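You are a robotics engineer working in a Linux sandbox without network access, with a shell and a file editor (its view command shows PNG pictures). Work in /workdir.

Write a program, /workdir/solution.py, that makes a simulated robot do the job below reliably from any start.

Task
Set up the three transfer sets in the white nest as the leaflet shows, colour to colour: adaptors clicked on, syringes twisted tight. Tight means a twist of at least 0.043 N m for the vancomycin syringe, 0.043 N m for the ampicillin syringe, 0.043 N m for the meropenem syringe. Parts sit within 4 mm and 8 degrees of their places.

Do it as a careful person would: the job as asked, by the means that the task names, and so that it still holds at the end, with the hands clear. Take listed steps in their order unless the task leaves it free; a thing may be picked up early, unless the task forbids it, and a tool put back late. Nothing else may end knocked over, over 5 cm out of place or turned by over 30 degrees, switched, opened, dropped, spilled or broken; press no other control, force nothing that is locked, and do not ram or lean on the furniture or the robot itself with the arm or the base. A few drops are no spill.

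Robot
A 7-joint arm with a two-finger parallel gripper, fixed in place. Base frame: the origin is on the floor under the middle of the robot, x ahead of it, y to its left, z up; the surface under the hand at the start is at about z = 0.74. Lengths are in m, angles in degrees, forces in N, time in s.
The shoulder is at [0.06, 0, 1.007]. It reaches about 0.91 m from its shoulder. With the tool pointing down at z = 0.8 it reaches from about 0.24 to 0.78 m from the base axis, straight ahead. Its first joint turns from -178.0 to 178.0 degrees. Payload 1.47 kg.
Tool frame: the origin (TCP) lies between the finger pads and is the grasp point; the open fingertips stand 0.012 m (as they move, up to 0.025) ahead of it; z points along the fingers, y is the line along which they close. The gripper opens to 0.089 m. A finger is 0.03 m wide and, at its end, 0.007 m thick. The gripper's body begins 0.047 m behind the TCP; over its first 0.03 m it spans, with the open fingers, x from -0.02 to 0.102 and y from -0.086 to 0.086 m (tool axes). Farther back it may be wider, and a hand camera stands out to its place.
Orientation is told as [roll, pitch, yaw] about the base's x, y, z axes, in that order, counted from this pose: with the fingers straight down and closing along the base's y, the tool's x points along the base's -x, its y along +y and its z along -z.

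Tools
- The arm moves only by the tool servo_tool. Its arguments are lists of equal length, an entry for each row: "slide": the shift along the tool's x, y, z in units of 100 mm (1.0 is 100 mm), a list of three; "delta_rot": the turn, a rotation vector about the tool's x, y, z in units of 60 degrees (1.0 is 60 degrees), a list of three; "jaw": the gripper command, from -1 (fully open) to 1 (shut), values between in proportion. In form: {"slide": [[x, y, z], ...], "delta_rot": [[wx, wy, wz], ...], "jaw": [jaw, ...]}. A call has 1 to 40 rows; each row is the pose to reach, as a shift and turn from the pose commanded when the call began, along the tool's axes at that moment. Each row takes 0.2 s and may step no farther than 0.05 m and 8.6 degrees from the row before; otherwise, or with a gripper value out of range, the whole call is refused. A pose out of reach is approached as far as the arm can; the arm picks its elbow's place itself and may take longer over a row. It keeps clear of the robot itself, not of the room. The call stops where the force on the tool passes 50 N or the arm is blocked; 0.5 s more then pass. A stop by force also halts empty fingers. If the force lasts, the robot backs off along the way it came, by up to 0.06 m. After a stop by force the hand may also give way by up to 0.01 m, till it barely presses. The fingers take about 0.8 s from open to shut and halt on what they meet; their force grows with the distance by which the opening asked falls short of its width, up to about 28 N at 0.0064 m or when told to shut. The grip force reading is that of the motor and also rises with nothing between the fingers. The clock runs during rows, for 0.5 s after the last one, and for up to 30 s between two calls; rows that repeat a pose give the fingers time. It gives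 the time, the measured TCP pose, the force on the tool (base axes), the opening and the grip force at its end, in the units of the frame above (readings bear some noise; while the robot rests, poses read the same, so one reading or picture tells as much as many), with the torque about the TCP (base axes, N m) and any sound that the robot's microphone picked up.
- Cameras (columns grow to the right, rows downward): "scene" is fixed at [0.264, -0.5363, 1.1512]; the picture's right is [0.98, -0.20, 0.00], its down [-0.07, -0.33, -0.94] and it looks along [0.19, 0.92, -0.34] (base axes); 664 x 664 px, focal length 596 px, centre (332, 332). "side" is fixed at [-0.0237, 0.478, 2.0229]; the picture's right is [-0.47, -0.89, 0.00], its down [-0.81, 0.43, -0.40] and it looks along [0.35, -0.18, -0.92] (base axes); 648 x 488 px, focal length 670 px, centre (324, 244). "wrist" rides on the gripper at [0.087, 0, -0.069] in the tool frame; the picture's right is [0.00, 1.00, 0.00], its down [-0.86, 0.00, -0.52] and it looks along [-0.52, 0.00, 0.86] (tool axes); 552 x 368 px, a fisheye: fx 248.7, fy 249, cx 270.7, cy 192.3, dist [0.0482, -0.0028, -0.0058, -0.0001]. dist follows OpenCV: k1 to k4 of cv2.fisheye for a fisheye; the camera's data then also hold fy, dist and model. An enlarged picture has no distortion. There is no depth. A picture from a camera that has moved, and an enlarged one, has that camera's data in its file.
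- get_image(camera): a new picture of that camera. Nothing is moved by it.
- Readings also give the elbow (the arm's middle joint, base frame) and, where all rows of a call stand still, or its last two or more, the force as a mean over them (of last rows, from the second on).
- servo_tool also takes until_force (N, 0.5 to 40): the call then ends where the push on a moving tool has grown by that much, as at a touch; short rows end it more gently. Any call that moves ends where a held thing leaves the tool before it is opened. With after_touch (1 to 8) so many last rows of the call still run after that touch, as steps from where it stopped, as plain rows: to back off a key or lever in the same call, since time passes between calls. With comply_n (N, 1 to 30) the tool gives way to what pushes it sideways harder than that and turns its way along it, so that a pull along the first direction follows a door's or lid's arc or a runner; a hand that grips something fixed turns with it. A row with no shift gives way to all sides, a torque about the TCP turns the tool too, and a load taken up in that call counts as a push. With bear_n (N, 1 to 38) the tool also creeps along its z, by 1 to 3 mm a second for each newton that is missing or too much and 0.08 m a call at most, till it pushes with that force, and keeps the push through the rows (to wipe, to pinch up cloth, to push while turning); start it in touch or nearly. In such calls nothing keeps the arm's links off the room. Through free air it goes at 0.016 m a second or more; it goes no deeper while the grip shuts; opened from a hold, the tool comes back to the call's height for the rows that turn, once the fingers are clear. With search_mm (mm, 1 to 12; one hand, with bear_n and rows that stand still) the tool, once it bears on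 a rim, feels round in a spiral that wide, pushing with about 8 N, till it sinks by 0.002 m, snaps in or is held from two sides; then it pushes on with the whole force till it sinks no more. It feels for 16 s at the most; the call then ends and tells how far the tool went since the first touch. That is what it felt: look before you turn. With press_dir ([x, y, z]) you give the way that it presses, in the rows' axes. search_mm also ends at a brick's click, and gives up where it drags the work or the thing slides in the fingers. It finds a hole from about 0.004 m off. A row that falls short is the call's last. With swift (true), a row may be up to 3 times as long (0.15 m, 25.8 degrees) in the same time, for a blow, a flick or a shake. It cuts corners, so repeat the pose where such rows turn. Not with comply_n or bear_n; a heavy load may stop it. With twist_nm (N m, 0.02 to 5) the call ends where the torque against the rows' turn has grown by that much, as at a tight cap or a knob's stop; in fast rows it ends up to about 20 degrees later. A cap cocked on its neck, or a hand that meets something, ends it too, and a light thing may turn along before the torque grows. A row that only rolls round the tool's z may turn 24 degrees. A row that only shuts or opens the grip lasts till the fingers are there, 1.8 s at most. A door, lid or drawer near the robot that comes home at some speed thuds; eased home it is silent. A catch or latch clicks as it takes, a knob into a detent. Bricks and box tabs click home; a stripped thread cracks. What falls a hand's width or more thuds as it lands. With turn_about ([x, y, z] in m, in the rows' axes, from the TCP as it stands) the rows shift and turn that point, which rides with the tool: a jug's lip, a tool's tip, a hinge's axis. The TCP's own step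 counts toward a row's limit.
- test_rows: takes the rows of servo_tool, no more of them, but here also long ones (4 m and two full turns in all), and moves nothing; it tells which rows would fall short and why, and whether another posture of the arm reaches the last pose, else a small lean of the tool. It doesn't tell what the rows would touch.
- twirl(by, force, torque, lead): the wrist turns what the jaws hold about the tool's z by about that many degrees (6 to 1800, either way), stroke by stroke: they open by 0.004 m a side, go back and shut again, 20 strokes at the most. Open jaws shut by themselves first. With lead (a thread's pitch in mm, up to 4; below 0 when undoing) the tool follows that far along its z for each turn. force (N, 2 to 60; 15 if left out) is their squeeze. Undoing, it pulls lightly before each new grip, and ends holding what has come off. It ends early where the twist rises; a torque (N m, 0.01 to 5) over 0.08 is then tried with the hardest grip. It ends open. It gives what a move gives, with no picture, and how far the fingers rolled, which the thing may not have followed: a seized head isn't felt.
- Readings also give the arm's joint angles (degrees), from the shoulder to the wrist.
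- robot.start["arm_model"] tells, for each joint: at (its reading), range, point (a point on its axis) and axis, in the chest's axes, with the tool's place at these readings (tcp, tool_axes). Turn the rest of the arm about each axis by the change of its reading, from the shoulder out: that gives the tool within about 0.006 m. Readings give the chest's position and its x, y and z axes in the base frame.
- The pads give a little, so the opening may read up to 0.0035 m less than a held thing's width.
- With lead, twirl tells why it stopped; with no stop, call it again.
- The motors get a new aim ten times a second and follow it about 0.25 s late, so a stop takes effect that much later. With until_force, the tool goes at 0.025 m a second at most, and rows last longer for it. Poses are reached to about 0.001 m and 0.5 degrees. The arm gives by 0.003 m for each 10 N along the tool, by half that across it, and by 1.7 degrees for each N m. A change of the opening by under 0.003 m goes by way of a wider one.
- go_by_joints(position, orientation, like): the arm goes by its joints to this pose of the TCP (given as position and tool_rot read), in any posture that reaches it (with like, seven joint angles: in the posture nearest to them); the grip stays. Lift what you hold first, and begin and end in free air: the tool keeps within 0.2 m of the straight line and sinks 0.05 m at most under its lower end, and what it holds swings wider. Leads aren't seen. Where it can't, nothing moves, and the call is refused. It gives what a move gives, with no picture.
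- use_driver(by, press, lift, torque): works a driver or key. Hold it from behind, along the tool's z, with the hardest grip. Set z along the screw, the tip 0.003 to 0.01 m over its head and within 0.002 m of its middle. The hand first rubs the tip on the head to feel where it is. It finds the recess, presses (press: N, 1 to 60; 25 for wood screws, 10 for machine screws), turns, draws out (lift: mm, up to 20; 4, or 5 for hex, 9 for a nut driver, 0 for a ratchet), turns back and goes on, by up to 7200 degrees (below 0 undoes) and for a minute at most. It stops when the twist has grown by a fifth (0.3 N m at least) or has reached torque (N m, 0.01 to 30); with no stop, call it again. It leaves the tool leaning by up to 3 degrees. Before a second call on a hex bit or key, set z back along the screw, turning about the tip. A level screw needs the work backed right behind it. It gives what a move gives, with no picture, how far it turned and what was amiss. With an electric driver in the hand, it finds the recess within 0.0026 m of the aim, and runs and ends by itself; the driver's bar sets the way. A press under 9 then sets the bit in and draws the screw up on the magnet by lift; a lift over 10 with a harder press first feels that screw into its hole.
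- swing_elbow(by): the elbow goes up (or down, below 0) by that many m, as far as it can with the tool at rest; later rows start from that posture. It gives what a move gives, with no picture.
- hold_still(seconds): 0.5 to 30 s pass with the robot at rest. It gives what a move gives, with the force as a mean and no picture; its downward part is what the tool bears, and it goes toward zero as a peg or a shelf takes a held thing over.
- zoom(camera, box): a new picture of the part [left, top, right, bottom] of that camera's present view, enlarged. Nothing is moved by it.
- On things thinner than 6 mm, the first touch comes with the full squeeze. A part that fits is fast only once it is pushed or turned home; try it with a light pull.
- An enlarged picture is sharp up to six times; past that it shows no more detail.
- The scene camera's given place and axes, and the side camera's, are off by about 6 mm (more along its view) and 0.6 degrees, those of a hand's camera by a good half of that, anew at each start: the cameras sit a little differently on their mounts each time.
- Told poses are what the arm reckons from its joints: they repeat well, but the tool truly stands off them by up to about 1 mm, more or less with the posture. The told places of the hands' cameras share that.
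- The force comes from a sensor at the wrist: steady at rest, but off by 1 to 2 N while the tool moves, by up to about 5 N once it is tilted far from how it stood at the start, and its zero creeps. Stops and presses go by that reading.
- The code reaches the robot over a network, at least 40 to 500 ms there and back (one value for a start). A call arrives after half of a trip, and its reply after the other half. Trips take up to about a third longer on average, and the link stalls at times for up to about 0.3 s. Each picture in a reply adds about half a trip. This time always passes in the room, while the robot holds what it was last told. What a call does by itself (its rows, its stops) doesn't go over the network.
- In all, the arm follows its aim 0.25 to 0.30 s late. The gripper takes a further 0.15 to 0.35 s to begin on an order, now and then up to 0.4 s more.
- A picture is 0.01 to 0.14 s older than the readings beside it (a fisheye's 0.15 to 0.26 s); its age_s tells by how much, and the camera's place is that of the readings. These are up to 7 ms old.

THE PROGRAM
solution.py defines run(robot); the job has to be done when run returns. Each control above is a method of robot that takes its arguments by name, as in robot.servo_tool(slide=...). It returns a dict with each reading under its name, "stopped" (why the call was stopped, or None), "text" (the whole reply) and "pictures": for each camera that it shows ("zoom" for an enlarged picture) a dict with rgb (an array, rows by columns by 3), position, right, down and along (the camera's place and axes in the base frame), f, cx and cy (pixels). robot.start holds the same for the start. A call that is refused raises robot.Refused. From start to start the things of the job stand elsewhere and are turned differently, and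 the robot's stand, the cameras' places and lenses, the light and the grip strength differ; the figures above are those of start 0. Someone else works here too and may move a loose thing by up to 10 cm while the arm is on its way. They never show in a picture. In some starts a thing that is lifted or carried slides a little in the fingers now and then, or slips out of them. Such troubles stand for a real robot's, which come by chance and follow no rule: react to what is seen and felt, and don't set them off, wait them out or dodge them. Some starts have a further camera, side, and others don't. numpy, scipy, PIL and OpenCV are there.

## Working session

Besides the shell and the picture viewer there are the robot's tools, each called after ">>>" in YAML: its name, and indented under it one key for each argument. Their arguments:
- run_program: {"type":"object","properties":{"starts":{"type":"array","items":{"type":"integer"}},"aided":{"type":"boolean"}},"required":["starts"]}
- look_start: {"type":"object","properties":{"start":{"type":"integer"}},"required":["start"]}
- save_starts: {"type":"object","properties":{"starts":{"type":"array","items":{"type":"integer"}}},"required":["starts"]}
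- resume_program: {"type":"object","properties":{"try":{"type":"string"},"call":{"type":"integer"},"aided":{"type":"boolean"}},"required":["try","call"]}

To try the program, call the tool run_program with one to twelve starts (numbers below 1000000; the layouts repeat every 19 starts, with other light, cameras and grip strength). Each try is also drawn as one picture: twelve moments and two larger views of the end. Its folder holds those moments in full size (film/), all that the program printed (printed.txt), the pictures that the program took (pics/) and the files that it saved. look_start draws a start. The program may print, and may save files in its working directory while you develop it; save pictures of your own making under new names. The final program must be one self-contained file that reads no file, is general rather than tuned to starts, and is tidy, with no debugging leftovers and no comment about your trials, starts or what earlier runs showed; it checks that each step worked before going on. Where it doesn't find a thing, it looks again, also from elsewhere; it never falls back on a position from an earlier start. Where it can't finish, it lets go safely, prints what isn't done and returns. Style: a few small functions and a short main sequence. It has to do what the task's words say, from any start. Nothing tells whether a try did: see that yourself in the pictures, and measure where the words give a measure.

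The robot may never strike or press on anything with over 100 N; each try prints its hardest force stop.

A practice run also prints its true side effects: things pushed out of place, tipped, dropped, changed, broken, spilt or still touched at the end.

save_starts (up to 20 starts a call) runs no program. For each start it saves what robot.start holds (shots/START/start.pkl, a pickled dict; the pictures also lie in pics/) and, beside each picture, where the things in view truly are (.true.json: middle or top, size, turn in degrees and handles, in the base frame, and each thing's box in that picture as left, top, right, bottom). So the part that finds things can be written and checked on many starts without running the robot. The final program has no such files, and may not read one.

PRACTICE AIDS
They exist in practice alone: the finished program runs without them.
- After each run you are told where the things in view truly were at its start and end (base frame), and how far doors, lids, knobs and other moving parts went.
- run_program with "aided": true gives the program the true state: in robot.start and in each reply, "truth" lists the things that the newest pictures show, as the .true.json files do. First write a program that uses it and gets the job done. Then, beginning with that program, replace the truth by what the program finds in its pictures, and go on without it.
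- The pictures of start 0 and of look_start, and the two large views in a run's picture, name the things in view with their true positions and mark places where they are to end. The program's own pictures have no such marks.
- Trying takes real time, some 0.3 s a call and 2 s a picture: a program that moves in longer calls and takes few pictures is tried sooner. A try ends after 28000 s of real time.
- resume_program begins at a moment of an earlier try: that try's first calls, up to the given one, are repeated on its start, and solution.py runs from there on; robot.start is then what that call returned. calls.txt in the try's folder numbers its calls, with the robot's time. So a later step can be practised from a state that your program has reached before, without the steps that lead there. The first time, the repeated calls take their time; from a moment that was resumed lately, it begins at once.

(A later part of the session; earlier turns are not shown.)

View /tmp/m.png

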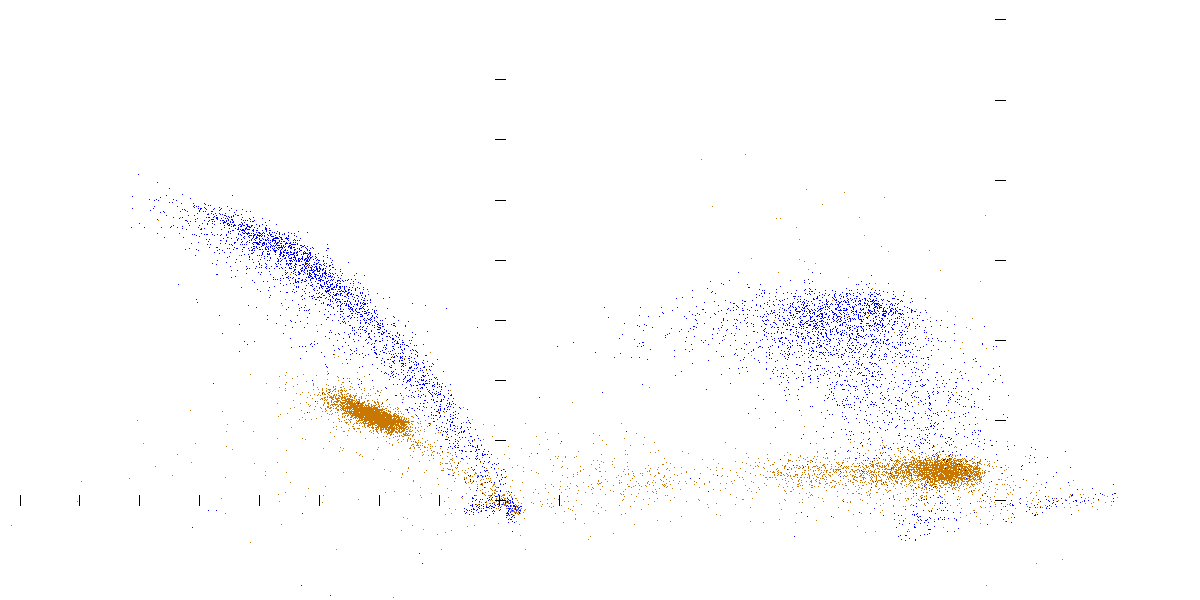

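```bash
cd /workdir; wc -l src/*; cat src/a_head.py; cat dev/build.sh
```

```text
  104 src/a_head.py
  270 src/b_find.py
  141 src/c_fit.py
  103 src/d_arm.py
  225 src/e_plan.py
  379 src/f_job.py
   51 src/z_debug.py
 1273 total
"""Sets up three transfer sets (vial, adaptor, syringe) in the nest, colour to colour.

Lengths are in metres and angles in degrees, except in the shape tables, which are in millimetres.
A part's pose is a 4 x 4 matrix with its origin at the part's foot and its z along the part's axis.
"""
import collections
import itertools

import cv2
import numpy as np
from scipy.optimize import least_squares
from scipy.spatial.transform import Rotation

MM = 0.001
UP = np.array([0.0, 0.0, 1.0])
TABLE = 0.740
SHOULDER = np.array([0.06, 0.0, 0.0])
COLOURS = ("blue", "green", "red")
KINDS = ("vial", "adaptor", "syringe")
RANDOM = np.random.default_rng(0)

# Outlines of the round parts as (height, radius), from the foot up.
PROFILE = {
    "vial": [(0, 19), (2, 21), (51, 21), (60, 10), (63.9, 8), (64, 10), (73, 10)],
    "adaptor": [(0, 14.5), (14, 14.5), (17, 12), (17.1, 7.5), (29, 7.5), (29.1, 3.9), (37, 3.9)],
    "syringe": [(0, 6.8), (8, 6.8), (13, 10.5), (100, 10.5), (100.1, 4), (111.9, 4), (112, 10.5), (114, 10.5)],
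}


class Trouble(Exception):
    """A step did not work out."""


# ---------------------------------------------------------------- geometry

def unit(v):
    return v / (np.linalg.norm(v, axis=-1, keepdims=True) + 1e-12)


def pose(position=(0, 0, 0), **turns):
    """A pose from a position and turns about its own axes, such as pose(p, z=90, y=10)."""
    matrix = np.eye(4)
    matrix[:3, 3] = position
    for axis, angle in turns.items():
        matrix[:3, :3] = matrix[:3, :3] @ Rotation.from_euler(axis, angle, degrees=True).as_matrix()
    return matrix


def apply(matrix, points):
    return points @ np.swapaxes(matrix[..., :3, :3], -1, -2) + matrix[..., None, :3, 3]


def shifted(matrix, shift):
    return pose(shift) @ matrix


def heading(angle):
    angle = np.radians(angle)
    return np.stack([np.cos(angle), np.sin(angle), 0 * angle], -1)


def bearing(v):
    return np.degrees(np.arctan2(v[..., 1], v[..., 0]))


def lean(matrix):
    return np.degrees(np.arccos(np.clip(matrix[2, 2], -1, 1)))


def grid(*axes):
    return np.stack(np.meshgrid(*axes, indexing="ij"), -1).reshape(-1, len(axes)).astype(float)


def ring(radius, height, angles):
    return radius * heading(np.array(angles, float)) + height * UP


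def ramp(value, low, high):
    return np.clip((value - low) / (high - low), 0, 1)


def lowest(kind, foot, axis):
    """The height of a part's lowest point."""
    height, radius = np.array(PROFILE[kind]).T * MM
    rise = axis[..., 2:]
    return foot[..., 2] + (height * rise - radius * np.sqrt(np.abs(1 - rise ** 2))).min(-1)


def hand_boxes(opening):
    """The hand as boxes (low corner, high corner) in the tool frame, in millimetres."""
    half = opening / MM / 2
    tip = np.interp(half, [10, 21, 33, 44.5], [25, 22.5, 18.5, 12])
    boxes = []
    for x, y0, y1, z0, z1 in [(15, half, half + 7, tip - 15, tip), (15, half, half + 13, tip - 38, tip - 15),
                              (17, half + 4, half + 24, tip - 50, tip - 32), (17, half + 10, half + 42, tip - 80, tip - 50)]:
        boxes += [((-x, y0, z0), (x, y1, z1)), ((-x, -y1, z0), (x, -y0, z1))]
    return boxes + [((-21, -53, -85), (21, 53, -47)), ((-58, -20, -130), (-30, 20, -85)), ((-38, -50, -150), (38, 50, -85)),
                    ((76, -15, -95), (108, 15, -61)), ((35, -6, -125), (80, 6, -90)), ((-50, -50, -300), (50, 50, -150))]


def box_points(low, high, step):
    points = grid(*[np.linspace(a, b, int(np.ceil((b - a) / step)) + 1) for a, b in zip(low, high)])
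    return points[(np.isclose(points, low) | np.isclose(points, high)).any(1)] * MM

cd /workdir; cat src/[a-z]_*.py > solution.py; python3 -c "import solution"
```

```bash
cd /workdir; cat src/b_find.py
```

```text
# ---------------------------------------------------------------- pictures

BOARD, BRIGHT, DARK, CREAM, SEEN, OWN = 3, 4, 5, 6, 7, 8


class View:
    """One picture: its camera, maps of its colours, and where the hand hides the scene."""

    def __init__(self, picture, white, mount, tool=None, opening=None):
        self.camera = {key: value for key, value in picture.items() if key != "rgb"}
        self.axes = np.array([picture["right"], picture["down"], picture["along"]])
        self.eye, self.mount, self.tool = np.array(picture["position"]), mount, tool
        self.rgb = cv2.GaussianBlur((picture["rgb"] / white).astype(np.float32), (0, 0), 0.6)
        red, green, blue = np.log(self.rgb + 0.1).transpose(2, 0, 1)
        a, b, light = red - green, blue - green, np.log(self.rgb.mean(2) + 0.01)
        glare = 0.25 * ramp(light, -0.05, 0.1) * ramp(b - a, 0.2, 0.35) * (b > 0)
        seen = self.unhidden(opening, light < -0.8)
        maps = [ramp(b + glare, 0.2, 0.36), ramp(np.minimum(-a, -b), 0.1, 0.26), ramp(a, 0.2, 0.5),
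                ramp(np.hypot(a + 0.24, b - 0.16), 0.17, 0.09), ramp(light, 0.03, 0.25), ramp(light, -0.15, -0.45),
                ramp(a - b, 0.03, 0.07) * ramp(np.hypot(a, b), 0.2, 0.14) * ramp(light, -0.1, 0.1), seen]
        self.maps = np.dstack([(255 * m * seen).astype(np.uint8) for m in maps])

    def project(self, points):
        """Pixel columns and rows of points; the mount corrects the camera's given place."""
        turn = Rotation.from_rotvec(self.mount[3:]).as_matrix() @ self.axes
        v = points @ turn.T.astype(points.dtype) + (self.mount[:3] - turn @ self.eye).astype(points.dtype)
        x, y, z, c = v[..., 0], v[..., 1], v[..., 2], self.camera
        if c.get("model") == "fisheye":
            across = np.sqrt(x * x + y * y) + 1e-9
            angle = np.minimum(np.arctan2(across, z), 1.5)
            square, k = angle * angle, c["dist"]
            scale = angle * (1 + square * (k[0] + square * (k[1] + square * (k[2] + square * k[3])))) / across
        else:
            scale = 1 / np.maximum(z, 0.005)
        return np.stack([c["cx"] - 0.5 + c["f"] * scale * x, c["cy"] - 0.5 + c.get("fy", c["f"]) * scale * y], -1)

    def unhidden(self, opening, black):
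        seen = np.zeros(black.shape, np.uint8)
        seen[2:-2, 2:-2] = 1
        inside = seen.copy()
        if self.camera.get("model") == "fisheye":
            rows, columns = np.indices(seen.shape)
            seen[np.hypot(columns - self.camera["cx"], rows - self.camera["cy"]) > 265] = 0
        if self.tool is not None:
            margin = 1.5 if self.mount.any() else 4
            for i, (low, high) in enumerate(hand_boxes(opening)[:9]):
                points = apply(self.tool, box_points(np.array(low) - margin, np.array(high) + margin, 15))
                cv2.fillConvexPoly(inside if i < 8 else seen, cv2.convexHull(self.project(points).astype(np.int32)), 0)
        return seen & (inside | (cv2.dilate(black.astype(np.uint8), np.ones((5, 5), np.uint8)) == 0))

    def without_cloths(self):
        """Leave out patches of colour that are far too large for a part."""
        for colour in range(3):
            patch = (self.maps[..., colour] > 60).astype(np.uint8)
            patch = cv2.morphologyEx(cv2.medianBlur(patch, 7), cv2.MORPH_OPEN, np.ones((29, 29), np.uint8))
            self.maps[cv2.dilate(patch, np.ones((25, 25), np.uint8)) > 0, colour] = 0
        return self

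    def pixels(self, points):
        """Indices of the pixels that show these points; points out of view land on the unseen border."""
        height, width = self.maps.shape[:2]
        at = self.project(points.astype(np.float32)) + 0.5
        return np.clip(at[..., 1], 0, height - 1).astype(int), np.clip(at[..., 0], 0, width - 1).astype(int)


def table_colour(pictures):
    middles = [p["rgb"][len(p["rgb"]) // 8:, 120:-120][::4, ::4].reshape(-1, 3) for p in pictures]
    pixels = np.concatenate(middles)
    return np.median(pixels[pixels.mean(1) > 0.6 * np.median(pixels.mean(1))], 0)


# ---------------------------------------------------------------- finding things by their colours

ANY, SIDE, TOP = 0, 1, 2
FAN, ROUND, FLANKS = (-50, -25, 0, 25, 50), range(0, 360, 60), (-90, 90)
HOLES = np.array([(-75, 6, 31), (0, 6, 31), (75, 6, 31)])
SLEEVES = np.array([(-75, 72, 46), (0, 72, 46), (75, 72, 46)])


def leaflet_face(across, up):
    """Points of the leaflet's sloping front, by their place across it and their height."""
    points = grid(across, [0], up)
    return points + np.outer(points[:, 2], [0, 0.505, 0]) - [0, 96.5, 0]


# What a thing looks like: (points, map, weight, from where they show). A negative weight expects
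# the colour to be absent. On round parts, x points toward the camera.
MARKS = {
    "vial": [(ring(7.5, 73, ROUND), OWN, 0.35, TOP), (ring(10, 68, FAN), OWN, 0.3, SIDE), (ring(21, 40, FAN), OWN, 0.5, SIDE),
             (ring(17, 55, FAN), OWN, -0.3, ANY), (ring(15, 70, (-90, 90, -120, 120)), OWN, -0.3, ANY),
             (ring(21, 20, FAN), OWN, -0.2, SIDE), (ring(27, 40, FLANKS), OWN, -0.2, ANY)],
    "adaptor": [(ring(11.5, 16, (-90, -45, 0, 45, 90)), OWN, 0.5, TOP), (ring(14, 8, (-65, -30, 0, 30, 65)), OWN, 0.5, SIDE),
                (ring(3, 29, ROUND), OWN, -0.4, TOP), (ring(20, 8, FLANKS), OWN, -0.3, ANY), (ring(19, -3, FAN), OWN, -0.3, ANY),
                (ring(2, 30, ROUND), DARK, -0.1, ANY)],
    "syringe": [(ring(10.5, 78, FAN), OWN, 0.45, SIDE), (ring(10.5, 86, FAN), OWN, 0.35, SIDE), (ring(16, 82, FLANKS), OWN, -0.4, ANY),
                (ring(10.5, 60, FAN), OWN, -0.3, SIDE), (ring(5, 113, ROUND), OWN, -0.3, ANY), (ring(5, 113, ROUND), BRIGHT, 0.3, TOP),
                (ring(4, 18, ROUND), DARK, 0.25, SIDE), (ring(17, 18, FLANKS), DARK, -0.2, SIDE)],
    "nest": [(grid([x - 26, x - 13, x, x + 13, x + 26], [-33, -23], [31]), i, 0.4, ANY) for i, x in enumerate(HOLES[:, 0])]
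            + [(grid([x - 25, x, x + 25], [-43, -14], [31]), i, -0.3, ANY) for i, x in enumerate(HOLES[:, 0])]
            + [(grid([-105, -37, 37, 105], [-12, 10, 32], [31]), BRIGHT, 0.2, ANY)],
    "board": [(grid(range(-100, 101, 25), [-80, -40, 0, 40, 92], [6]), BOARD, 0.8, ANY), (grid([-100, 100], [-92], [6]), BOARD, 0.2, ANY),
              (grid([-115, 115], range(-90, 61, 30), [3]), BOARD, -0.5, ANY), (grid(range(-90, 91, 30), [-108, 108], [3]), BOARD, -0.5, ANY),
              (grid(range(-50, 51, 10), [-91], [6]), BOARD, -0.15, ANY)],
    "leaflet": [(leaflet_face([-202, 202], range(15, 260, 30)), CREAM, 0.5, ANY), (leaflet_face(range(-180, 181, 40), [6, 130]), CREAM, 0.5, ANY),
                (leaflet_face([-219, 219], range(60, 260, 30)), CREAM, -0.5, ANY),
                (grid(range(-180, 181, 40), [-105], [0]), CREAM, -0.5, ANY)],
}
ANCHOR = {"vial": 69, "adaptor": 9, "syringe": 82}


def agreement(kind, colour, guesses, views):
    """How well each guess (origin, then axis of a part or x direction of a flat thing) suits the views."""
    points = (np.concatenate([m[0] for m in MARKS[kind]]) * MM).astype(np.float32)
    channel, weight, facing = np.concatenate([[(c, w / len(p), f)] * len(p) for p, c, w, f in MARKS[kind]]).T
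    channel = np.where(channel == OWN, colour, channel).astype(int)
    origin, axis = guesses[:, :3], unit(guesses[:, 3:])
    total, possible = 0, 0
    for view in views:
        if kind in KINDS:
            ray = unit(view.eye - origin - ANCHOR[kind] * MM * axis)
            end_on = (ray * axis).sum(1)
            front = unit(ray - end_on[:, None] * axis)
            frame = np.stack([front, np.cross(axis, front), axis], 1)
            shows = np.stack([1 + 0 * end_on, ramp(np.abs(end_on), 0.96, 0.8), ramp(end_on, 0, 0.5)], 1)[:, facing.astype(int)]
        else:
            frame, shows = np.stack([axis, np.cross(UP, axis), UP + 0 * axis], 1), 1
        rows, columns = view.pixels(origin[:, None] + points @ frame)
        total += (view.maps[rows, columns, channel] * shows) @ weight
        possible += (view.maps[rows, columns, SEEN] * shows) @ np.maximum(weight, 0)
    return total / (possible + 25 * len(views))


def best_guess(score, guesses, spread, starts=5):
    """The best of the guesses after a random climb from each of the few most promising ones."""
    if not len(guesses):
        return -1, None
    values = np.concatenate([score(guesses[i:i + 1500]) for i in range(0, len(guesses), 1500)])
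    found = []
    for _ in range(starts):
        guess = guesses[values.argmax()]
        values[(np.abs(guesses - guess) / (spread + 1e-3)).max(1) < 3] = -9
        for step in range(8):
            tries = guess + RANDOM.normal(size=(60, 6)) * spread * 0.8 ** step
            guess = tries[np.argsort(score(tries))[-6:]].mean(0)
        found.append((score(guess[None])[0], guess))
    return max(found, key=lambda pair: pair[0])


def colour_shares(points, views):
    """For each point and map, the share of the views that show that colour at or beside the point."""
    total = np.zeros((len(points), SEEN + 1), np.float32)
    for view in views:
        rows, columns = view.pixels(points)
        total += cv2.dilate(view.maps, np.ones((5, 5), np.uint8))[rows, columns]
    return total / (total[:, SEEN:] + 25 * len(views))


def table_points(step):
    points = grid(np.arange(-0.9, 1.1, step), np.arange(-1, 1, step), [TABLE])
    distance = np.linalg.norm((points - SHOULDER)[:, :2], axis=1)
    return points[(distance > 0.22) & (distance < 1.02)]


def pairs(first, second):
    return np.hstack([np.repeat(first, len(second), 0), np.tile(second, (len(first), 1))])


def find_fixture(kind, views):
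    """The pose of the nest, the board or the leaflet, or None."""
    channel, spot, step = {"nest": (1, (0, -28, 31), 0.008), "board": (BOARD, (0, 0, 6), 0.025),
                           "leaflet": (CREAM, leaflet_face([0], [130])[0], 0.035)}[kind]
    points = table_points(step)
    shares = colour_shares(points + spot[2] * MM * UP, views)[:, channel]
    guesses = pairs(points[shares > 0.35], heading(np.arange(0, 360, 10.0)))
    guesses[:, :3] -= spot[1] * MM * np.cross(UP, guesses[:, 3:])
    if kind == "leaflet":
        guesses = guesses[(np.cross(UP, guesses[:, 3:]) * unit(guesses[:, :3] * [1, 1, 0])).sum(1) > 0]
    spread = np.array([step / 2, step / 2, 0, 0.07, 0.07, 0])
    value, guess = best_guess(lambda g: agreement(kind, 0, g, views), guesses, spread, 8)
    print(kind, round(float(value), 2))  # DEBUG
    return pose(guess[:3], z=bearing(guess[3:])) if value > 0.25 else None


def part_pose(foot, axis):
    matrix = pose(foot)
    matrix[:3, :3] = Rotation.align_vectors([axis], [UP])[0].as_matrix()
    return matrix


def find_part(kind, colour, spots, views, nest, doubts):
    """The score and pose of the part that best explains one of these coloured spots.

    It has to rest on the table or on the nest, and counts less at a place where it was sought in vain.
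    """
    def by_foot(guesses):
        axis = unit(guesses[:, 3:])
        return np.hstack([guesses[:, :3] - ANCHOR[kind] * MM * axis, axis])

    def afloat(guesses):
        height = lowest(kind, guesses[:, :3], guesses[:, 3:]) - TABLE
        on_nest = fixture_distance("nest", nest, guesses[:, :3] * [1, 1, 0] + TABLE * UP) < 0.01
        return np.maximum.reduce([-0.004 - height, height - 0.01 - 0.025 * on_nest, 0 * height])

    def score(guesses):
        doubt = sum(0.3 * (np.linalg.norm(guesses[:, :3] - spot, axis=1) < 0.03) for spot in doubts)
        guesses = by_foot(guesses)
        return agreement(kind, colour, guesses, views) - 30 * afloat(guesses) - 0.08 * ramp(guesses[:, 5], 1, 0.7) - doubt

    tipped = [np.sin(tilt) * heading(np.arange(0, 360, 20.0)) + np.cos(tilt) * UP for tilt in np.radians([30, 60, 90])]
    found = []
    for axes in (UP[None], np.concatenate(tipped)):
        guesses = pairs(spots, axes)
        guesses = guesses[afloat(by_foot(guesses)) < 0.001]
        guesses = RANDOM.permutation(guesses)[:12000]
        found.append(best_guess(score, guesses, np.array([0.003] * 3 + [0.12 if len(axes) > 1 else 0.04] * 3), 3))
    value, guess = max(found, key=lambda pair: pair[0])
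    return value, None if guess is None else part_pose(*by_foot(guess[None]).reshape(2, 3))


def find_parts(wanted, views, free, nest, doubts):
    """Poses of the wanted (kind, colour) parts; `free` tells which points are not in known things."""
    floor = table_points(0.006)
    floor = floor[colour_shares(floor, views)[:, SEEN] > 0.6]
    spots = [[], [], []]
    for height in np.arange(0.008, 0.11, 0.006):
        shares = colour_shares(floor + height * UP, views)
        for colour in range(3):
            spots[colour].append(floor[shares[:, colour] > 0.4] + height * UP)
    found = {}
    for colour in range(3):
        left = np.concatenate(spots[colour])
        left, kinds = left[free(left)], [kind for kind, c in wanted if c == colour]
        while kinds:
            value, where, kind = max((find_part(k, colour, left, views, nest, doubts[k, colour]) + (k,) for k in kinds),
                                     key=lambda found: found[0])
            print(kind, colour, round(float(value), 2), len(left))  # DEBUG
            if value < 0.15:
                break
            found[kind, colour] = where
            kinds.remove(kind)
            left = left[part_distance(kind, where, left) > 0.008]
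    return found


def part_distance(kind, where, points):
    """How far points are outside a part, taken as a cylinder."""
    radius = {"vial": 21, "adaptor": 14.5, "syringe": 18}[kind] * MM
    return cylinder_distance(apply(np.linalg.inv(where), points), radius, PROFILE[kind][-1][0] * MM)


def cylinder_distance(local, radius, height):
    across = np.hypot(local[..., 0], local[..., 1]) - radius
    along = np.abs(local[..., 2] - height / 2) - height / 2
    return np.hypot(np.maximum(across, 0), np.maximum(along, 0)) + np.minimum(np.maximum(across, along), 0)


def fixture_distance(kind, where, points):
    """How far points are outside the nest, the board with its rings and sleeves, or the leaflet."""
    local = apply(np.linalg.inv(where), points)
    x, y, z = np.moveaxis(local / MM, -1, 0)
    if kind == "nest":
        return np.maximum.reduce([np.abs(x) - 115, np.abs(y) - 42, z - 31]) * MM
    if kind == "leaflet":
        return np.maximum.reduce([np.abs(x) - 210, 0.451 * z - 0.893 * (y + 96.5), y - 97, z - 265]) * MM
    column = np.abs(np.abs(x) - 37.5) - 37.5
    return np.minimum.reduce([np.maximum.reduce([np.abs(x) - 107.5, np.abs(y) - 100, z - 6]),
                              np.maximum(np.hypot(column, y - 72) - 14, z - 46),
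                              np.maximum(np.abs(np.hypot(column, y) - 24) - 2, z - 12)]) * MM
```

```bash
cd /workdir; cat src/c_fit.py
```

```text
# ---------------------------------------------------------------- measuring things by their edges

# Edges of the round parts: circles as (height, radius) and flanks as (from, to, radius).
CIRCLES = {"vial": [(73, 10), (73, 4.5), (64, 10), (47, 21), (33, 21)],
           "adaptor": [(0, 14.5), (14, 14.5), (17, 7.5), (29, 7.5), (37, 3.9)],
           "syringe": [(114, 10.5), (96, 10.5), (74, 10.5)]}
FLANK_LINES = {"vial": [(64, 73, 10), (10, 47, 21)],
               "adaptor": [(0, 14, 14.5), (17, 29, 7.5)],
               "syringe": [(14, 96, 10.5)]}


def circle(centre, radius):
    angles = np.linspace(0, 360, int(3 * radius) + 8, endpoint=False)
    return np.hstack([ring(radius, 0, angles) + centre, heading(angles + 90)])


def line(start, end):
    start, end = np.array(start, float), np.array(end, float)
    points = np.linspace(start, end, int(np.linalg.norm(end - start) / 2) + 2)[1:-1]
    return np.hstack([points, 0 * points + unit(end - start)])


def rectangle(centre, length, width):
    corners = np.array([(-1, -1, 0), (1, -1, 0), (1, 1, 0), (-1, 1, 0)]) * [length / 2, width / 2, 0] + centre
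    return [line(corners[i - 1], corners[i]) for i in range(4)]


def outline(kind, eye, flange):
    """The edge points of a thing that show from `eye`, and their tangents, all in its own frame."""
    if kind == "nest":
        edges = [circle(hole, 21.75) for hole in HOLES] + [e for x in HOLES[:, 0] for e in rectangle((x, -28, 31), 62, 16)]
        edges = np.concatenate(edges)
        return edges[:, :3] * MM, edges[:, 3:]
    eye = eye / MM
    edges = [circle(height * UP, radius) for height, radius in CIRCLES[kind]]
    for low, high, radius in FLANK_LINES[kind]:
        graze = np.degrees(np.arccos(min(radius / np.hypot(*eye[:2]), 1)))
        edges += [line(p + low * UP, p + high * UP) for p in ring(radius, 0, bearing(eye) + np.array([graze, -graze]))]
    if flange:
        edges += rectangle(100 * UP, 36, 21)
    edges = np.concatenate(edges)
    ray = edges[:, None, :3] + unit(eye - edges[:, :3])[:, None] * np.arange(1.5, 90, 1.5)[:, None]
    inside = np.hypot(ray[..., 0], ray[..., 1]) < np.interp(ray[..., 2], *np.array(PROFILE[kind]).T, 0, 0) - 0.3
    if flange:
        inside |= (np.abs(ray - 98.8 * UP) < [18, 10.5, 1]).all(-1)
    edges = edges[~inside.any(1)]
    return edges[:, :3] * MM, edges[:, 3:]


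def match_edges(kind, where, view, reach, flange=False):
    """For each edge point: the strongest edge in the picture within `reach` across it."""
    local, tangent = outline(kind, apply(np.linalg.inv(where), view.eye[None])[0], flange)
    shown = view.maps[view.pixels(apply(where, local)) + (SEEN,)] > 0
    local, tangent = local[shown], tangent[shown]
    if not len(local):
        return local, local[:, :2], local[:, :2], local[:, 0]
    points = apply(where, local)
    at = view.project(points)
    normal = unit(view.project(apply(where, local + 0.1 * MM * tangent)) - at)[:, ::-1] * [1, -1]
    scale = view.camera["f"] / np.linalg.norm(points - view.eye, axis=1)[:, None]
    offsets = np.linspace(-reach, reach, 41)

    def sample(extra):
        spots = (at[:, None] + normal[:, None] * (offsets * scale + extra)[..., None]).astype(np.float32)
        return cv2.remap(view.rgb, spots[..., 0], spots[..., 1], cv2.INTER_LINEAR, borderMode=cv2.BORDER_REPLICATE)

    before, after = sample(-1.2), sample(1.2)
    change = (after - before) / (0.4 + (after + before).mean(2, keepdims=True) / 2)
    strength = np.linalg.norm(3 * change - 2.4 * change.mean(2, keepdims=True), axis=2)
    best = (strength * np.exp(-(offsets / reach) ** 2)).argmax(1)
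    weight = ramp(strength[np.arange(len(best)), best] - strength.min(1), 0.025, 0.15)
    return local, at + normal * offsets[best, None] * scale, normal / scale, weight


def fit(kind, where, views, freedom, about=None, flange=False, mount=None):
    """The pose that lays a thing's outline on the edges in the views, and the share that it matches.

    `freedom` tells how far it may shift along (mm) and turn about the axes of the frame `about`.
    With `mount`, the camera's place on the hand is corrected too.
    """
    about = where if about is None else about
    scale = np.concatenate([np.array(freedom[:3]) * MM, np.radians(freedom[3:])])

    def moved(x):
        change = pose(x[:3] * scale[:3])
        change[:3, :3] = Rotation.from_rotvec(x[3:6] * scale[3:]).as_matrix()
        if mount is not None:
            mount[:] = x[6:] * np.repeat([0.003, 0.006], 3)
        return about @ change @ np.linalg.inv(about) @ where

    def misses(x):
        now = moved(x)
        return np.concatenate([((view.project(apply(now, local)) - target) * across).sum(1)
                               for view, (local, target, across, _) in zip(views, matches)])

    x = np.zeros(6 if mount is None else 12)
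    for reach in np.array(([8, 6, 4] if mount is not None else []) + [3, 2.5, 2, 1.5, 1, 1]) * MM:
        matches = [match_edges(kind, moved(x), view, reach, flange) for view in views]
        weight = np.concatenate([m[3] for m in matches])
        for _ in range(2):
            trust = np.sqrt(weight / (1 + (misses(x) / (0.3 * reach)) ** 2)) / (0.8 * MM)
            x = least_squares(lambda y: np.concatenate([misses(y) * trust, y]), x, max_nfev=3).x
    return moved(x), (np.sqrt(weight) * (np.abs(misses(x)) < 0.5 * MM)).sum() / (len(weight) + 10)


def with_flange(where, views):
    """A syringe's pose, turned so that its x lies along the finger flange."""
    def support(turned):
        matches = [match_edges("syringe", turned, view, 0.8 * MM, True) for view in views]
        return np.concatenate([weight[local[:, 2] == 100 * MM] for local, _, _, weight in matches] + [[0]]).mean()

    return max((where @ pose(z=angle) for angle in range(0, 180, 5)), key=support)


def measure_part(kind, colour, rough, views):
    """A part's exact pose from close views, and how well it is borne out in the last of them."""
    height = ANCHOR[kind] * MM

    def score(guesses):
        axis = unit(guesses[:, 3:])
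        return agreement(kind, colour, np.hstack([guesses[:, :3] - height * axis, axis]), views)

    start = np.concatenate([rough[:3, 3] + height * rough[:3, 2], rough[:3, 2]])
    guess = best_guess(score, start[None], np.array([0.002] * 3 + [0.03] * 3), 1)[1]
    starts = [rough, part_pose(guess[:3] - height * unit(guess[3:]), unit(guess[3:]))]
    starts += [part_pose(guess[:3] - height * UP, UP)] * bool(lean(rough) < 25)
    fits = [fit(kind, s, views, (4, 4, 4, 10, 10, 0), s @ pose(height * UP)) for s in starts]
    where = max(fits, key=lambda pair: pair[1])[0]
    if kind == "syringe":
        where = fit(kind, with_flange(where, views), views, (2, 2, 2, 4, 4, 8), flange=True)[0]
    return where


def borne_out(kind, colour, where, views):
    """Whether both the colours and the edges in the views show the part at this pose."""
    colours = agreement(kind, colour, np.concatenate([where[:3, 3], where[:3, 2]])[None], views)[0]
    edges = fit(kind, where, views, (0.5, 0.5, 0.5, 1, 1, 0))[1]
    print("   borne", kind, colour, round(float(colours), 2), round(float(edges), 2))  # DEBUG
    return colours > 0.2 and edges > 0.25
```

```bash
cd /workdir; cat src/d_arm.py src/e_plan.py
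```

```text
# ---------------------------------------------------------------- the arm

FINGERS_DOWN = np.diag([-1.0, 1.0, -1.0])
JOINT_LIMITS = np.array([(-170, 170), (-110, 112), (-1, 1), (30, 172), (-170, 170), (-88, 165), (-158, 158)])
FULL_OPENING = 0.0887


class Arm:
    """The robot's controls, its last readings and a model of its joints."""

    def __init__(self, robot):
        self.robot, self.jaw = robot, -1.0
        self.note(robot.hold_still(seconds=0.5))
        model, chest = robot.start["arm_model"], np.array(robot.start["chest position"])
        self.zero, self.points, self.axes = np.array(model["at"]), model["point"] + chest, unit(np.array(model["axis"]))
        self.zero_tool = pose(model["tcp"] + chest)
        self.zero_tool[:3, :3] = np.array(model["tool_axes"]).T

    def note(self, reply):
        self.reply, self.opening = reply, reply["gripper_width"]
        self.tool = pose(reply["position"])
        self.tool[:3, :3] = Rotation.from_euler("xyz", reply["tool_rot"], degrees=True).as_matrix() @ FINGERS_DOWN
        self.joints, self.force, self.moment = (np.array(reply[key]) for key in ("joint angles", "force", "moment"))
        return reply

    def forward(self, joints):
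        """Tool poses, and the points and axes of the joints, for rows of joint angles."""
        chain, points, axes = np.tile(np.eye(4), (len(joints), 1, 1)), [], []
        for point, axis, angle in zip(self.points, self.axes, np.radians(joints - self.zero).T):
            points.append(chain[:, :3, :3] @ point + chain[:, :3, 3])
            axes.append(chain[:, :3, :3] @ axis)
            chain[:, :3, :3] = chain[:, :3, :3] @ Rotation.from_rotvec(np.outer(angle, axis)).as_matrix()
            chain[:, :3, 3] = points[-1] - chain[:, :3, :3] @ point
        return chain @ self.zero_tool, np.stack(points, 1), np.stack(axes, 1)

    def solve(self, goals):
        """Joint angles with the elbow up for tool poses, and which of the poses are well within reach."""
        joints = np.tile([0.0, 15, 0, 100, 0, 65, 0], (len(goals), 1))
        joints[:, 0] = bearing(goals[:, :3, 3] - 0.2 * goals[:, :3, 2] - SHOULDER)
        joints[:, 6] = (joints[:, 0] - bearing(goals[:, :3, 1]) + 90) % 360 - 180
        used = [0, 1, 3, 4, 5, 6]
        for _ in range(25):
            tools, points, axes = self.forward(joints)
            turn = Rotation.from_matrix(goals[:, :3, :3] @ np.swapaxes(tools[:, :3, :3], 1, 2)).as_rotvec()
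            error = np.hstack([goals[:, :3, 3] - tools[:, :3, 3], 0.3 * turn])
            jacobian = np.concatenate([np.cross(axes, tools[:, None, :3, 3] - points), 0.3 * axes], 2)[:, used]
            step = np.linalg.solve(jacobian @ np.swapaxes(jacobian, 1, 2) + 1e-4 * np.eye(6), jacobian @ error[..., None])[..., 0]
            joints[:, used] += np.degrees(step / np.maximum(1, np.abs(step).max(1, keepdims=True) / 0.4))
        joints[:, 6] = (joints[:, 6] + 180) % 360 - 180
        within = ((joints >= JOINT_LIMITS[:, 0]) & (joints <= JOINT_LIMITS[:, 1])).all(1)
        return joints, within & (np.linalg.norm(error, axis=1) < MM)

    def follow(self, goals, **options):
        """Run through tool poses, one row each."""
        steps = np.linalg.inv(self.tool) @ np.array(goals)
        return self.note(self.robot.servo_tool(
            slide=(steps[:, :3, 3] / 0.1).tolist(), jaw=[self.jaw] * len(steps),
            delta_rot=(Rotation.from_matrix(steps[:, :3, :3]).as_rotvec(degrees=True) / 60).tolist(), **options))

    def move(self, goal, step=0.02, **options):
        """Go straight to a tool pose."""
        turn = Rotation.from_matrix(goal[:3, :3] @ self.tool[:3, :3].T)
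        shift = goal[:3, 3] - self.tool[:3, 3]
        count = int(np.clip(max(np.linalg.norm(shift) / step, np.degrees(turn.magnitude()) / 7), 0, 38)) + 1
        rows = [shifted(self.tool, share * shift) for share in np.arange(1, count + 1) / count]
        for i, row in enumerate(rows):
            row[:3, :3] = (turn ** ((i + 1) / count)).as_matrix() @ row[:3, :3]
        return self.follow(rows + rows[-1:], **options)

    def settle(self, goal):
        """Go to a tool pose and correct what is left of the way."""
        for _ in range(4):
            self.move(goal)
            if np.linalg.norm(goal[:3, 3] - self.tool[:3, 3]) < 0.6 * MM:
                break

    def swing(self, goal, joints):
        """Go by the joints to a tool pose."""
        angles = Rotation.from_matrix(goal[:3, :3] @ FINGERS_DOWN).as_euler("xyz", degrees=True)
        self.note(self.robot.go_by_joints(position=goal[:3, 3].tolist(), orientation=angles.tolist(), like=joints.tolist()))
        if np.linalg.norm(goal[:3, 3] - self.tool[:3, 3]) > 0.01:
            raise Trouble(f"the arm did not arrive ({self.reply['stopped']})")

    def grip(self, opening):
        jaw = float(np.clip(1 - 2 * opening / FULL_OPENING, -1, 1))
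        if jaw != self.jaw:
            self.jaw = jaw
            self.follow([self.tool])

    def press(self, goals, force, **options):
        """Run through tool poses while pressing down, a little inward because the loaded arm gives outward."""
        way = unit(-UP - 0.16 * heading(bearing(self.tool[:3, 3] - SHOULDER)))
        return self.follow(goals, bear_n=force, press_dir=(self.tool[:3, :3].T @ way).tolist(), **options)

    def unload(self, free_force):
        """Give way until the hand no longer presses on anything."""
        for _ in range(5):
            load = self.force - free_force
            if np.linalg.norm(load) < 2.5:
                break
            self.move(shifted(self.tool, np.clip(load * [0.25, 0.25, 0.5], -10, 10) * MM), 0.004)


# ---------------------------------------------------------------- what stands where, and what the hand can reach

ROLLS = np.arange(0, 360, 15)
HOVER = pose((0, 0, -0.07))
SPARE = 0.014
Grasp = collections.namedtuple("Grasp", "cost tool held width")

# Ways to hold a part: (height of the held point, its depth beyond the TCP, width, slants of the hand, cost).
# A syringe held above FLANGE_ZONE has the pads along the sides of its flange.
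GRIPS = {
    "vial": [(44, 12, 42, range(0, 106, 15), 0), (44, 18, 42, (45, 60, 120), 0.5)],
    "adaptor": [(24, 18.5, 15, [0], 0), (25, 21, 15, (10, 20, 30), 0.2), (9, 19, 29, [0], 0.4), (10, 20, 29, (10, 20), 0.4),
                (8, 17, 29, range(60, 121, 15), 0)],
    "syringe": [(87, 10, 21, (0, 10, 20, 30), 0), (55, 10, 21, (45, 60), 0.3), (64, 10, 21, [60], 0.3),
                (55, 17, 21, [90], 0.3), (55, 21, 21, (70, 110), 0.3), (28, 21, 21, (70, 90, 110), 0.5)],
}
FLANGE_ZONE = 70
BELOW = {"adaptor": "vial", "syringe": "adaptor"}

# Heights of a part's foot over the table (mm): on the rim of its seat, loosely in it, and home.
ON_RIM = {"vial": 31, "adaptor": 84, "syringe": 111}
LOOSE = {"vial": 11, "adaptor": 80, "syringe": 106}
SEATED = {"vial": 11, "adaptor": 74, "syringe": 103}


def hand_points(opening):
    boxes = hand_boxes(opening)
    return np.concatenate([box_points(*box, 10 if i < 4 else 17 if i < 13 else 35) for i, box in enumerate(boxes)])


def part_points(kind):
    heights = np.arange(0, PROFILE[kind][-1][0], 9)
    return np.concatenate([ring(np.interp(h, *np.array(PROFILE[kind]).T), h, range(0, 360, 45)) for h in heights]) * MM


def anchor(kind, where):
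    return where[:3, 3] + ANCHOR[kind] * MM * where[:3, 2]


def top(kind, where):
    return where[:3, 3] + PROFILE[kind][-1][0] * MM * where[:3, 2]


def hold(height, depth, slant):
    """The tool's pose in the frame of the part that it holds."""
    return pose(height * MM * UP, x=180, y=slant) @ pose(-depth * MM * UP)


def spun(where, angles):
    return np.array([where @ pose(z=angle) for angle in angles])


def centred(held):
    """A part's pose in the tool's frame once the closing fingers have centred and squared it."""
    upright = pose(held[:3, 3] * [1, 0, 1], y=np.degrees(np.arctan2(held[0, 2], held[2, 2])))
    return upright @ pose(z=90 * np.round(bearing(upright[:3, :3].T @ held[:3, 0]) / 90))


def levelled(where):
    """The same place of a round part, with its y level."""
    return pose(where[:3, 3], z=bearing(where[:3, 2]), y=lean(where))


class Bench:
    """The known things on the table, and the choice of hand poses among them."""

    def __init__(self, arm):
        self.arm, self.fixtures, self.parts, self.done = arm, {}, {}, set()

    def hole(self, colour):
        return apply(self.fixtures["nest"], HOLES[[colour]] * MM * [1, 1, 0])[0]

    def clearance(self, points, ignore=()):
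        """How far points are from the table, the robot's column and the known things."""
        gaps = [points[..., 2] - TABLE, np.maximum(np.hypot(points[..., 0], points[..., 1]) - 0.14, points[..., 2] - 1.05)]
        gaps += [fixture_distance(kind, where, points) - (0.008 if kind == "leaflet" else 0)
                 for kind, where in self.fixtures.items()]
        gaps += [part_distance(key[0], where, points) - 0.003 for key, where in self.parts.items() if key not in ignore]
        return np.minimum.reduce(gaps)

    def room(self, tools, joints, points, ignore=()):
        """For each tool pose, the least clearance of these hand points and of the forearm."""
        links = self.arm.forward(joints)[1]
        forearm = np.linspace(links[:, 3], links[:, 5], 5, axis=1)
        hand = [self.clearance(apply(tools[i:i + 100], points), ignore).min(1) for i in range(0, len(tools), 100)]
        return np.minimum(np.concatenate(hand), self.clearance(forearm, ignore).min(1) - 0.065)

    def cost(self, tools, opening, ignore=(), way_in=None):
        """How awkward each tool pose is, coming from the pose in `way_in`; infinite where it can't be done."""
        total = np.zeros(len(tools))
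        for poses in [tools] + ([] if way_in is None else [way_in]):
            left = np.flatnonzero(np.isfinite(total))
            if not len(left):
                break
            joints, fine = self.arm.solve(poses[left])
            total[left[~fine]] = np.inf
            if fine.any():
                left, joints = left[fine], joints[fine]
                room = self.room(poses[left], joints, hand_points(opening), ignore)
                total[left] += np.where(room > 0.001, ramp(room, 0.012, 0) + 0.001 * np.abs(joints[:, 6])
                                        + 0.3 * ramp(joints[:, 3], 45, 30) + 0.3 * (1 + poses[left, 2, 2]), np.inf)
        return total

    def grasps(self, key, nudge=(0, 0)):
        """The ways to take a part, cheapest first, with the best roll of the hand for each grip."""
        kind, where, found = key[0], self.parts[key], []
        for height, depth, width, slants, extra in GRIPS[kind]:
            aligned = kind == "syringe" and height > FLANGE_ZONE
            places = spun(where, (0, 180)) if aligned else spun(levelled(where), ROLLS + nudge[0])
            slants = sorted({sign * slant + nudge[1] for slant in slants for sign in (1, -1)})
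            holds = np.array([hold(height, depth, slant) for slant in slants])
            tools = places @ holds[:, None]
            costs = np.full(tools.shape[:2], np.inf)
            down = tools[..., 2, 2] < -0.4
            costs[down] = self.cost(tools[down], width * MM + SPARE, [key], tools[down] @ HOVER)
            found += [Grasp(row.min() + extra + abs(slant) / 50, options[row.argmin()], np.linalg.inv(grip), width * MM)
                      for row, options, grip, slant in zip(costs, tools, holds, slants) if np.isfinite(row.min())]
        return sorted(found, key=lambda grasp: grasp.cost)

    def seat(self, key, height):
        """The pose of a part upright over the one that it goes on, with its foot at this height (mm)."""
        kind, colour = key
        x, y, _ = self.hole(colour) if kind == "vial" else top(BELOW[kind], self.parts[BELOW[kind], colour])
        return pose((x, y, TABLE + height * MM))

    def off_seat(self, key):
        """How far a part's foot is beside and above its place in the finished set."""
        offset = self.parts[key][:3, 3] - self.hole(key[1]) - SEATED[key[0]] * MM * UP
        return np.hypot(*offset[:2]), offset[2]

    def in_nest(self, key):
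        return self.off_seat(key)[0] < 0.008

    def is_home(self, key):
        beside, above = self.off_seat(key)
        return beside < 0.006 and abs(above) < (0.0055 if key[0] == "syringe" else 0.003) and lean(self.parts[key]) < 12

    def placing(self, key, held, width):
        """The cost and the best pose for seating a part that is held so (its pose in the tool's frame)."""
        places = spun(self.seat(key, SEATED[key[0]]), -ROLLS)
        tools = places @ np.linalg.inv(held)
        costs = self.cost(tools, width + SPARE, [(kind, key[1]) for kind in KINDS], shifted(tools, 0.05 * UP))
        arcs = np.array([free_arc(costs, i) for i in range(len(ROLLS))])
        if key[0] == "syringe":
            costs = np.where(arcs >= 45, costs - arcs / 180, np.inf)
        return costs.min(), places[costs.argmin()], arcs[costs.argmin()]

    def seat_blocked(self, key):
        """Whether a part can't be seated even if it is held in the best way."""
        height, depth, width = GRIPS[key[0]][0][:3]
        return all(self.placing(key, np.linalg.inv(hold(height, depth, slant)), width * MM)[0] == np.inf for slant in (0, 15, 30))

    def parking(self, key, held, width):
        """A free place near the robot for a held part: upright, or else lying with its top toward the robot."""
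        known = np.array([where[:2, 3] for where in [*self.fixtures.values(), *self.parts.values()]], np.float32)
        hull = cv2.convexHull(known)
        spots = np.array([p for p in table_points(0.02) if cv2.pointPolygonTest(hull, p[:2], True) > -0.02])
        nearest = np.minimum.reduce([fixture_distance(k, w, spots) for k, w in self.fixtures.items()]
                                    + [part_distance(k[0], w, spots + 0.02 * UP) for k, w in self.parts.items()])
        spots = spots[np.argsort(np.abs(np.linalg.norm((spots - SHOULDER)[:, :2], axis=1) - 0.5) - 4 * np.minimum(nearest, 0.09))[:8]]
        middle = PROFILE[key[0]][-1][0] * MM / 2
        lying = [pose(spot, z=roll, y=90) @ pose(-middle * UP, z=side) for spot in spots for roll in ROLLS for side in (0, 180)]
        lying = np.array([shifted(w, (TABLE - lowest(key[0], w[:3, 3], w[:3, 2])) * UP) for w in lying])
        for places in (np.concatenate([spun(pose(spot), ROLLS) for spot in spots]), lying):
            tools = places @ np.linalg.inv(held)
            costs = self.cost(tools, width + SPARE, [key], tools @ HOVER)
            costs += (places[:, :2, 2] * unit(places[:, :2, 3])).sum(1)
            costs[self.clearance(apply(places, part_points(key[0])) + 0.004 * UP, [key]).min(1) < 0.003] = np.inf
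            if np.isfinite(costs.min()):
                return places[costs.argmin()]
        raise Trouble("there is no free place to put a part down")

    def vantages(self, point, count, distance, ignore=()):
        """Hand poses that see a point from directions as different as can be."""
        outward = bearing(point - SHOULDER)
        tools = np.array([pose(point, z=outward, y=-slant) @ pose(z=roll, x=180) @ pose(-distance * UP)
                          for slant in (0, 20, 40, 55) for roll in ROLLS[::2]])
        costs = self.cost(tools, 0.06) + np.repeat([0, 0.1, 0.3, 0.5], len(ROLLS) // 2)
        eyes = apply(tools, np.array([[0.087, 0, -0.069]]))[:, 0]
        rays = unit(eyes - point)
        hidden = self.clearance(point + rays[:, None] * np.arange(0.03, 0.16, 0.01)[:, None], ignore).min(1)
        costs += 1.5 * ramp(hidden, 0.015, 0) + ramp(rays[:, 2], 0.87, 1)
        chosen = []
        while len(chosen) < count and np.isfinite(costs.min()):
            chosen.append(tools[costs.argmin()])
            costs = costs + 2 * ramp(rays @ rays[costs.argmin()], 0.7, 1)
        if not chosen:
            raise Trouble("there is no place to look from")
        return chosen

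    def travel(self, goal, load=None):
        """Swing to a hand pose by the first way that is clear, going by raised postures if need be."""
        arm = self.arm
        end = arm.solve(goal[None])[0][0]
        points = hand_points(arm.opening)
        if load is not None:
            points = np.concatenate([points, load])
        for _ in range(3):
            lifted = arm.solve(shifted(np.array([arm.tool, goal]), 0.08 * UP))
            over = [[q] if fine else [] for q, fine in zip(*lifted)]
            near = [[np.array([q[0], -11, 0, 112, 0, 79, q[6]])] for q in (arm.joints, end)]
            for stops in ([], over[0], over[1], over[0] + over[1], near[0], near[1], near[0] + near[1],
                          over[0] + near[0] + near[1] + over[1]):
                path = [arm.joints, *stops, end]
                joints = np.concatenate([np.linspace(a, b, 24) for a, b in zip(path, path[1:])])
                room = self.room(arm.forward(joints)[0], joints, points)
                if room.min() < min(0.025, room[0] - 0.002, room[-1] - 0.002) or room.min() < 0.002:
                    continue
                try:
                    for stop in stops:
                        arm.swing(arm.forward(stop[None])[0][0], stop)
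                    return arm.swing(goal, end)
                except arm.robot.Refused as refusal:
                    print("   refused", refusal)  # DEBUG
                    continue
            arm.move(shifted(arm.tool, 0.04 * UP))
        raise Trouble("there is no clear way for the arm")


def free_arc(costs, start):
    """How far the hand can turn on from one of a ring of poses, up to half a turn."""
    ahead = np.isfinite(np.roll(costs, -start))[:13]
    return 15 * (np.cumprod(ahead).sum() - 1)
```

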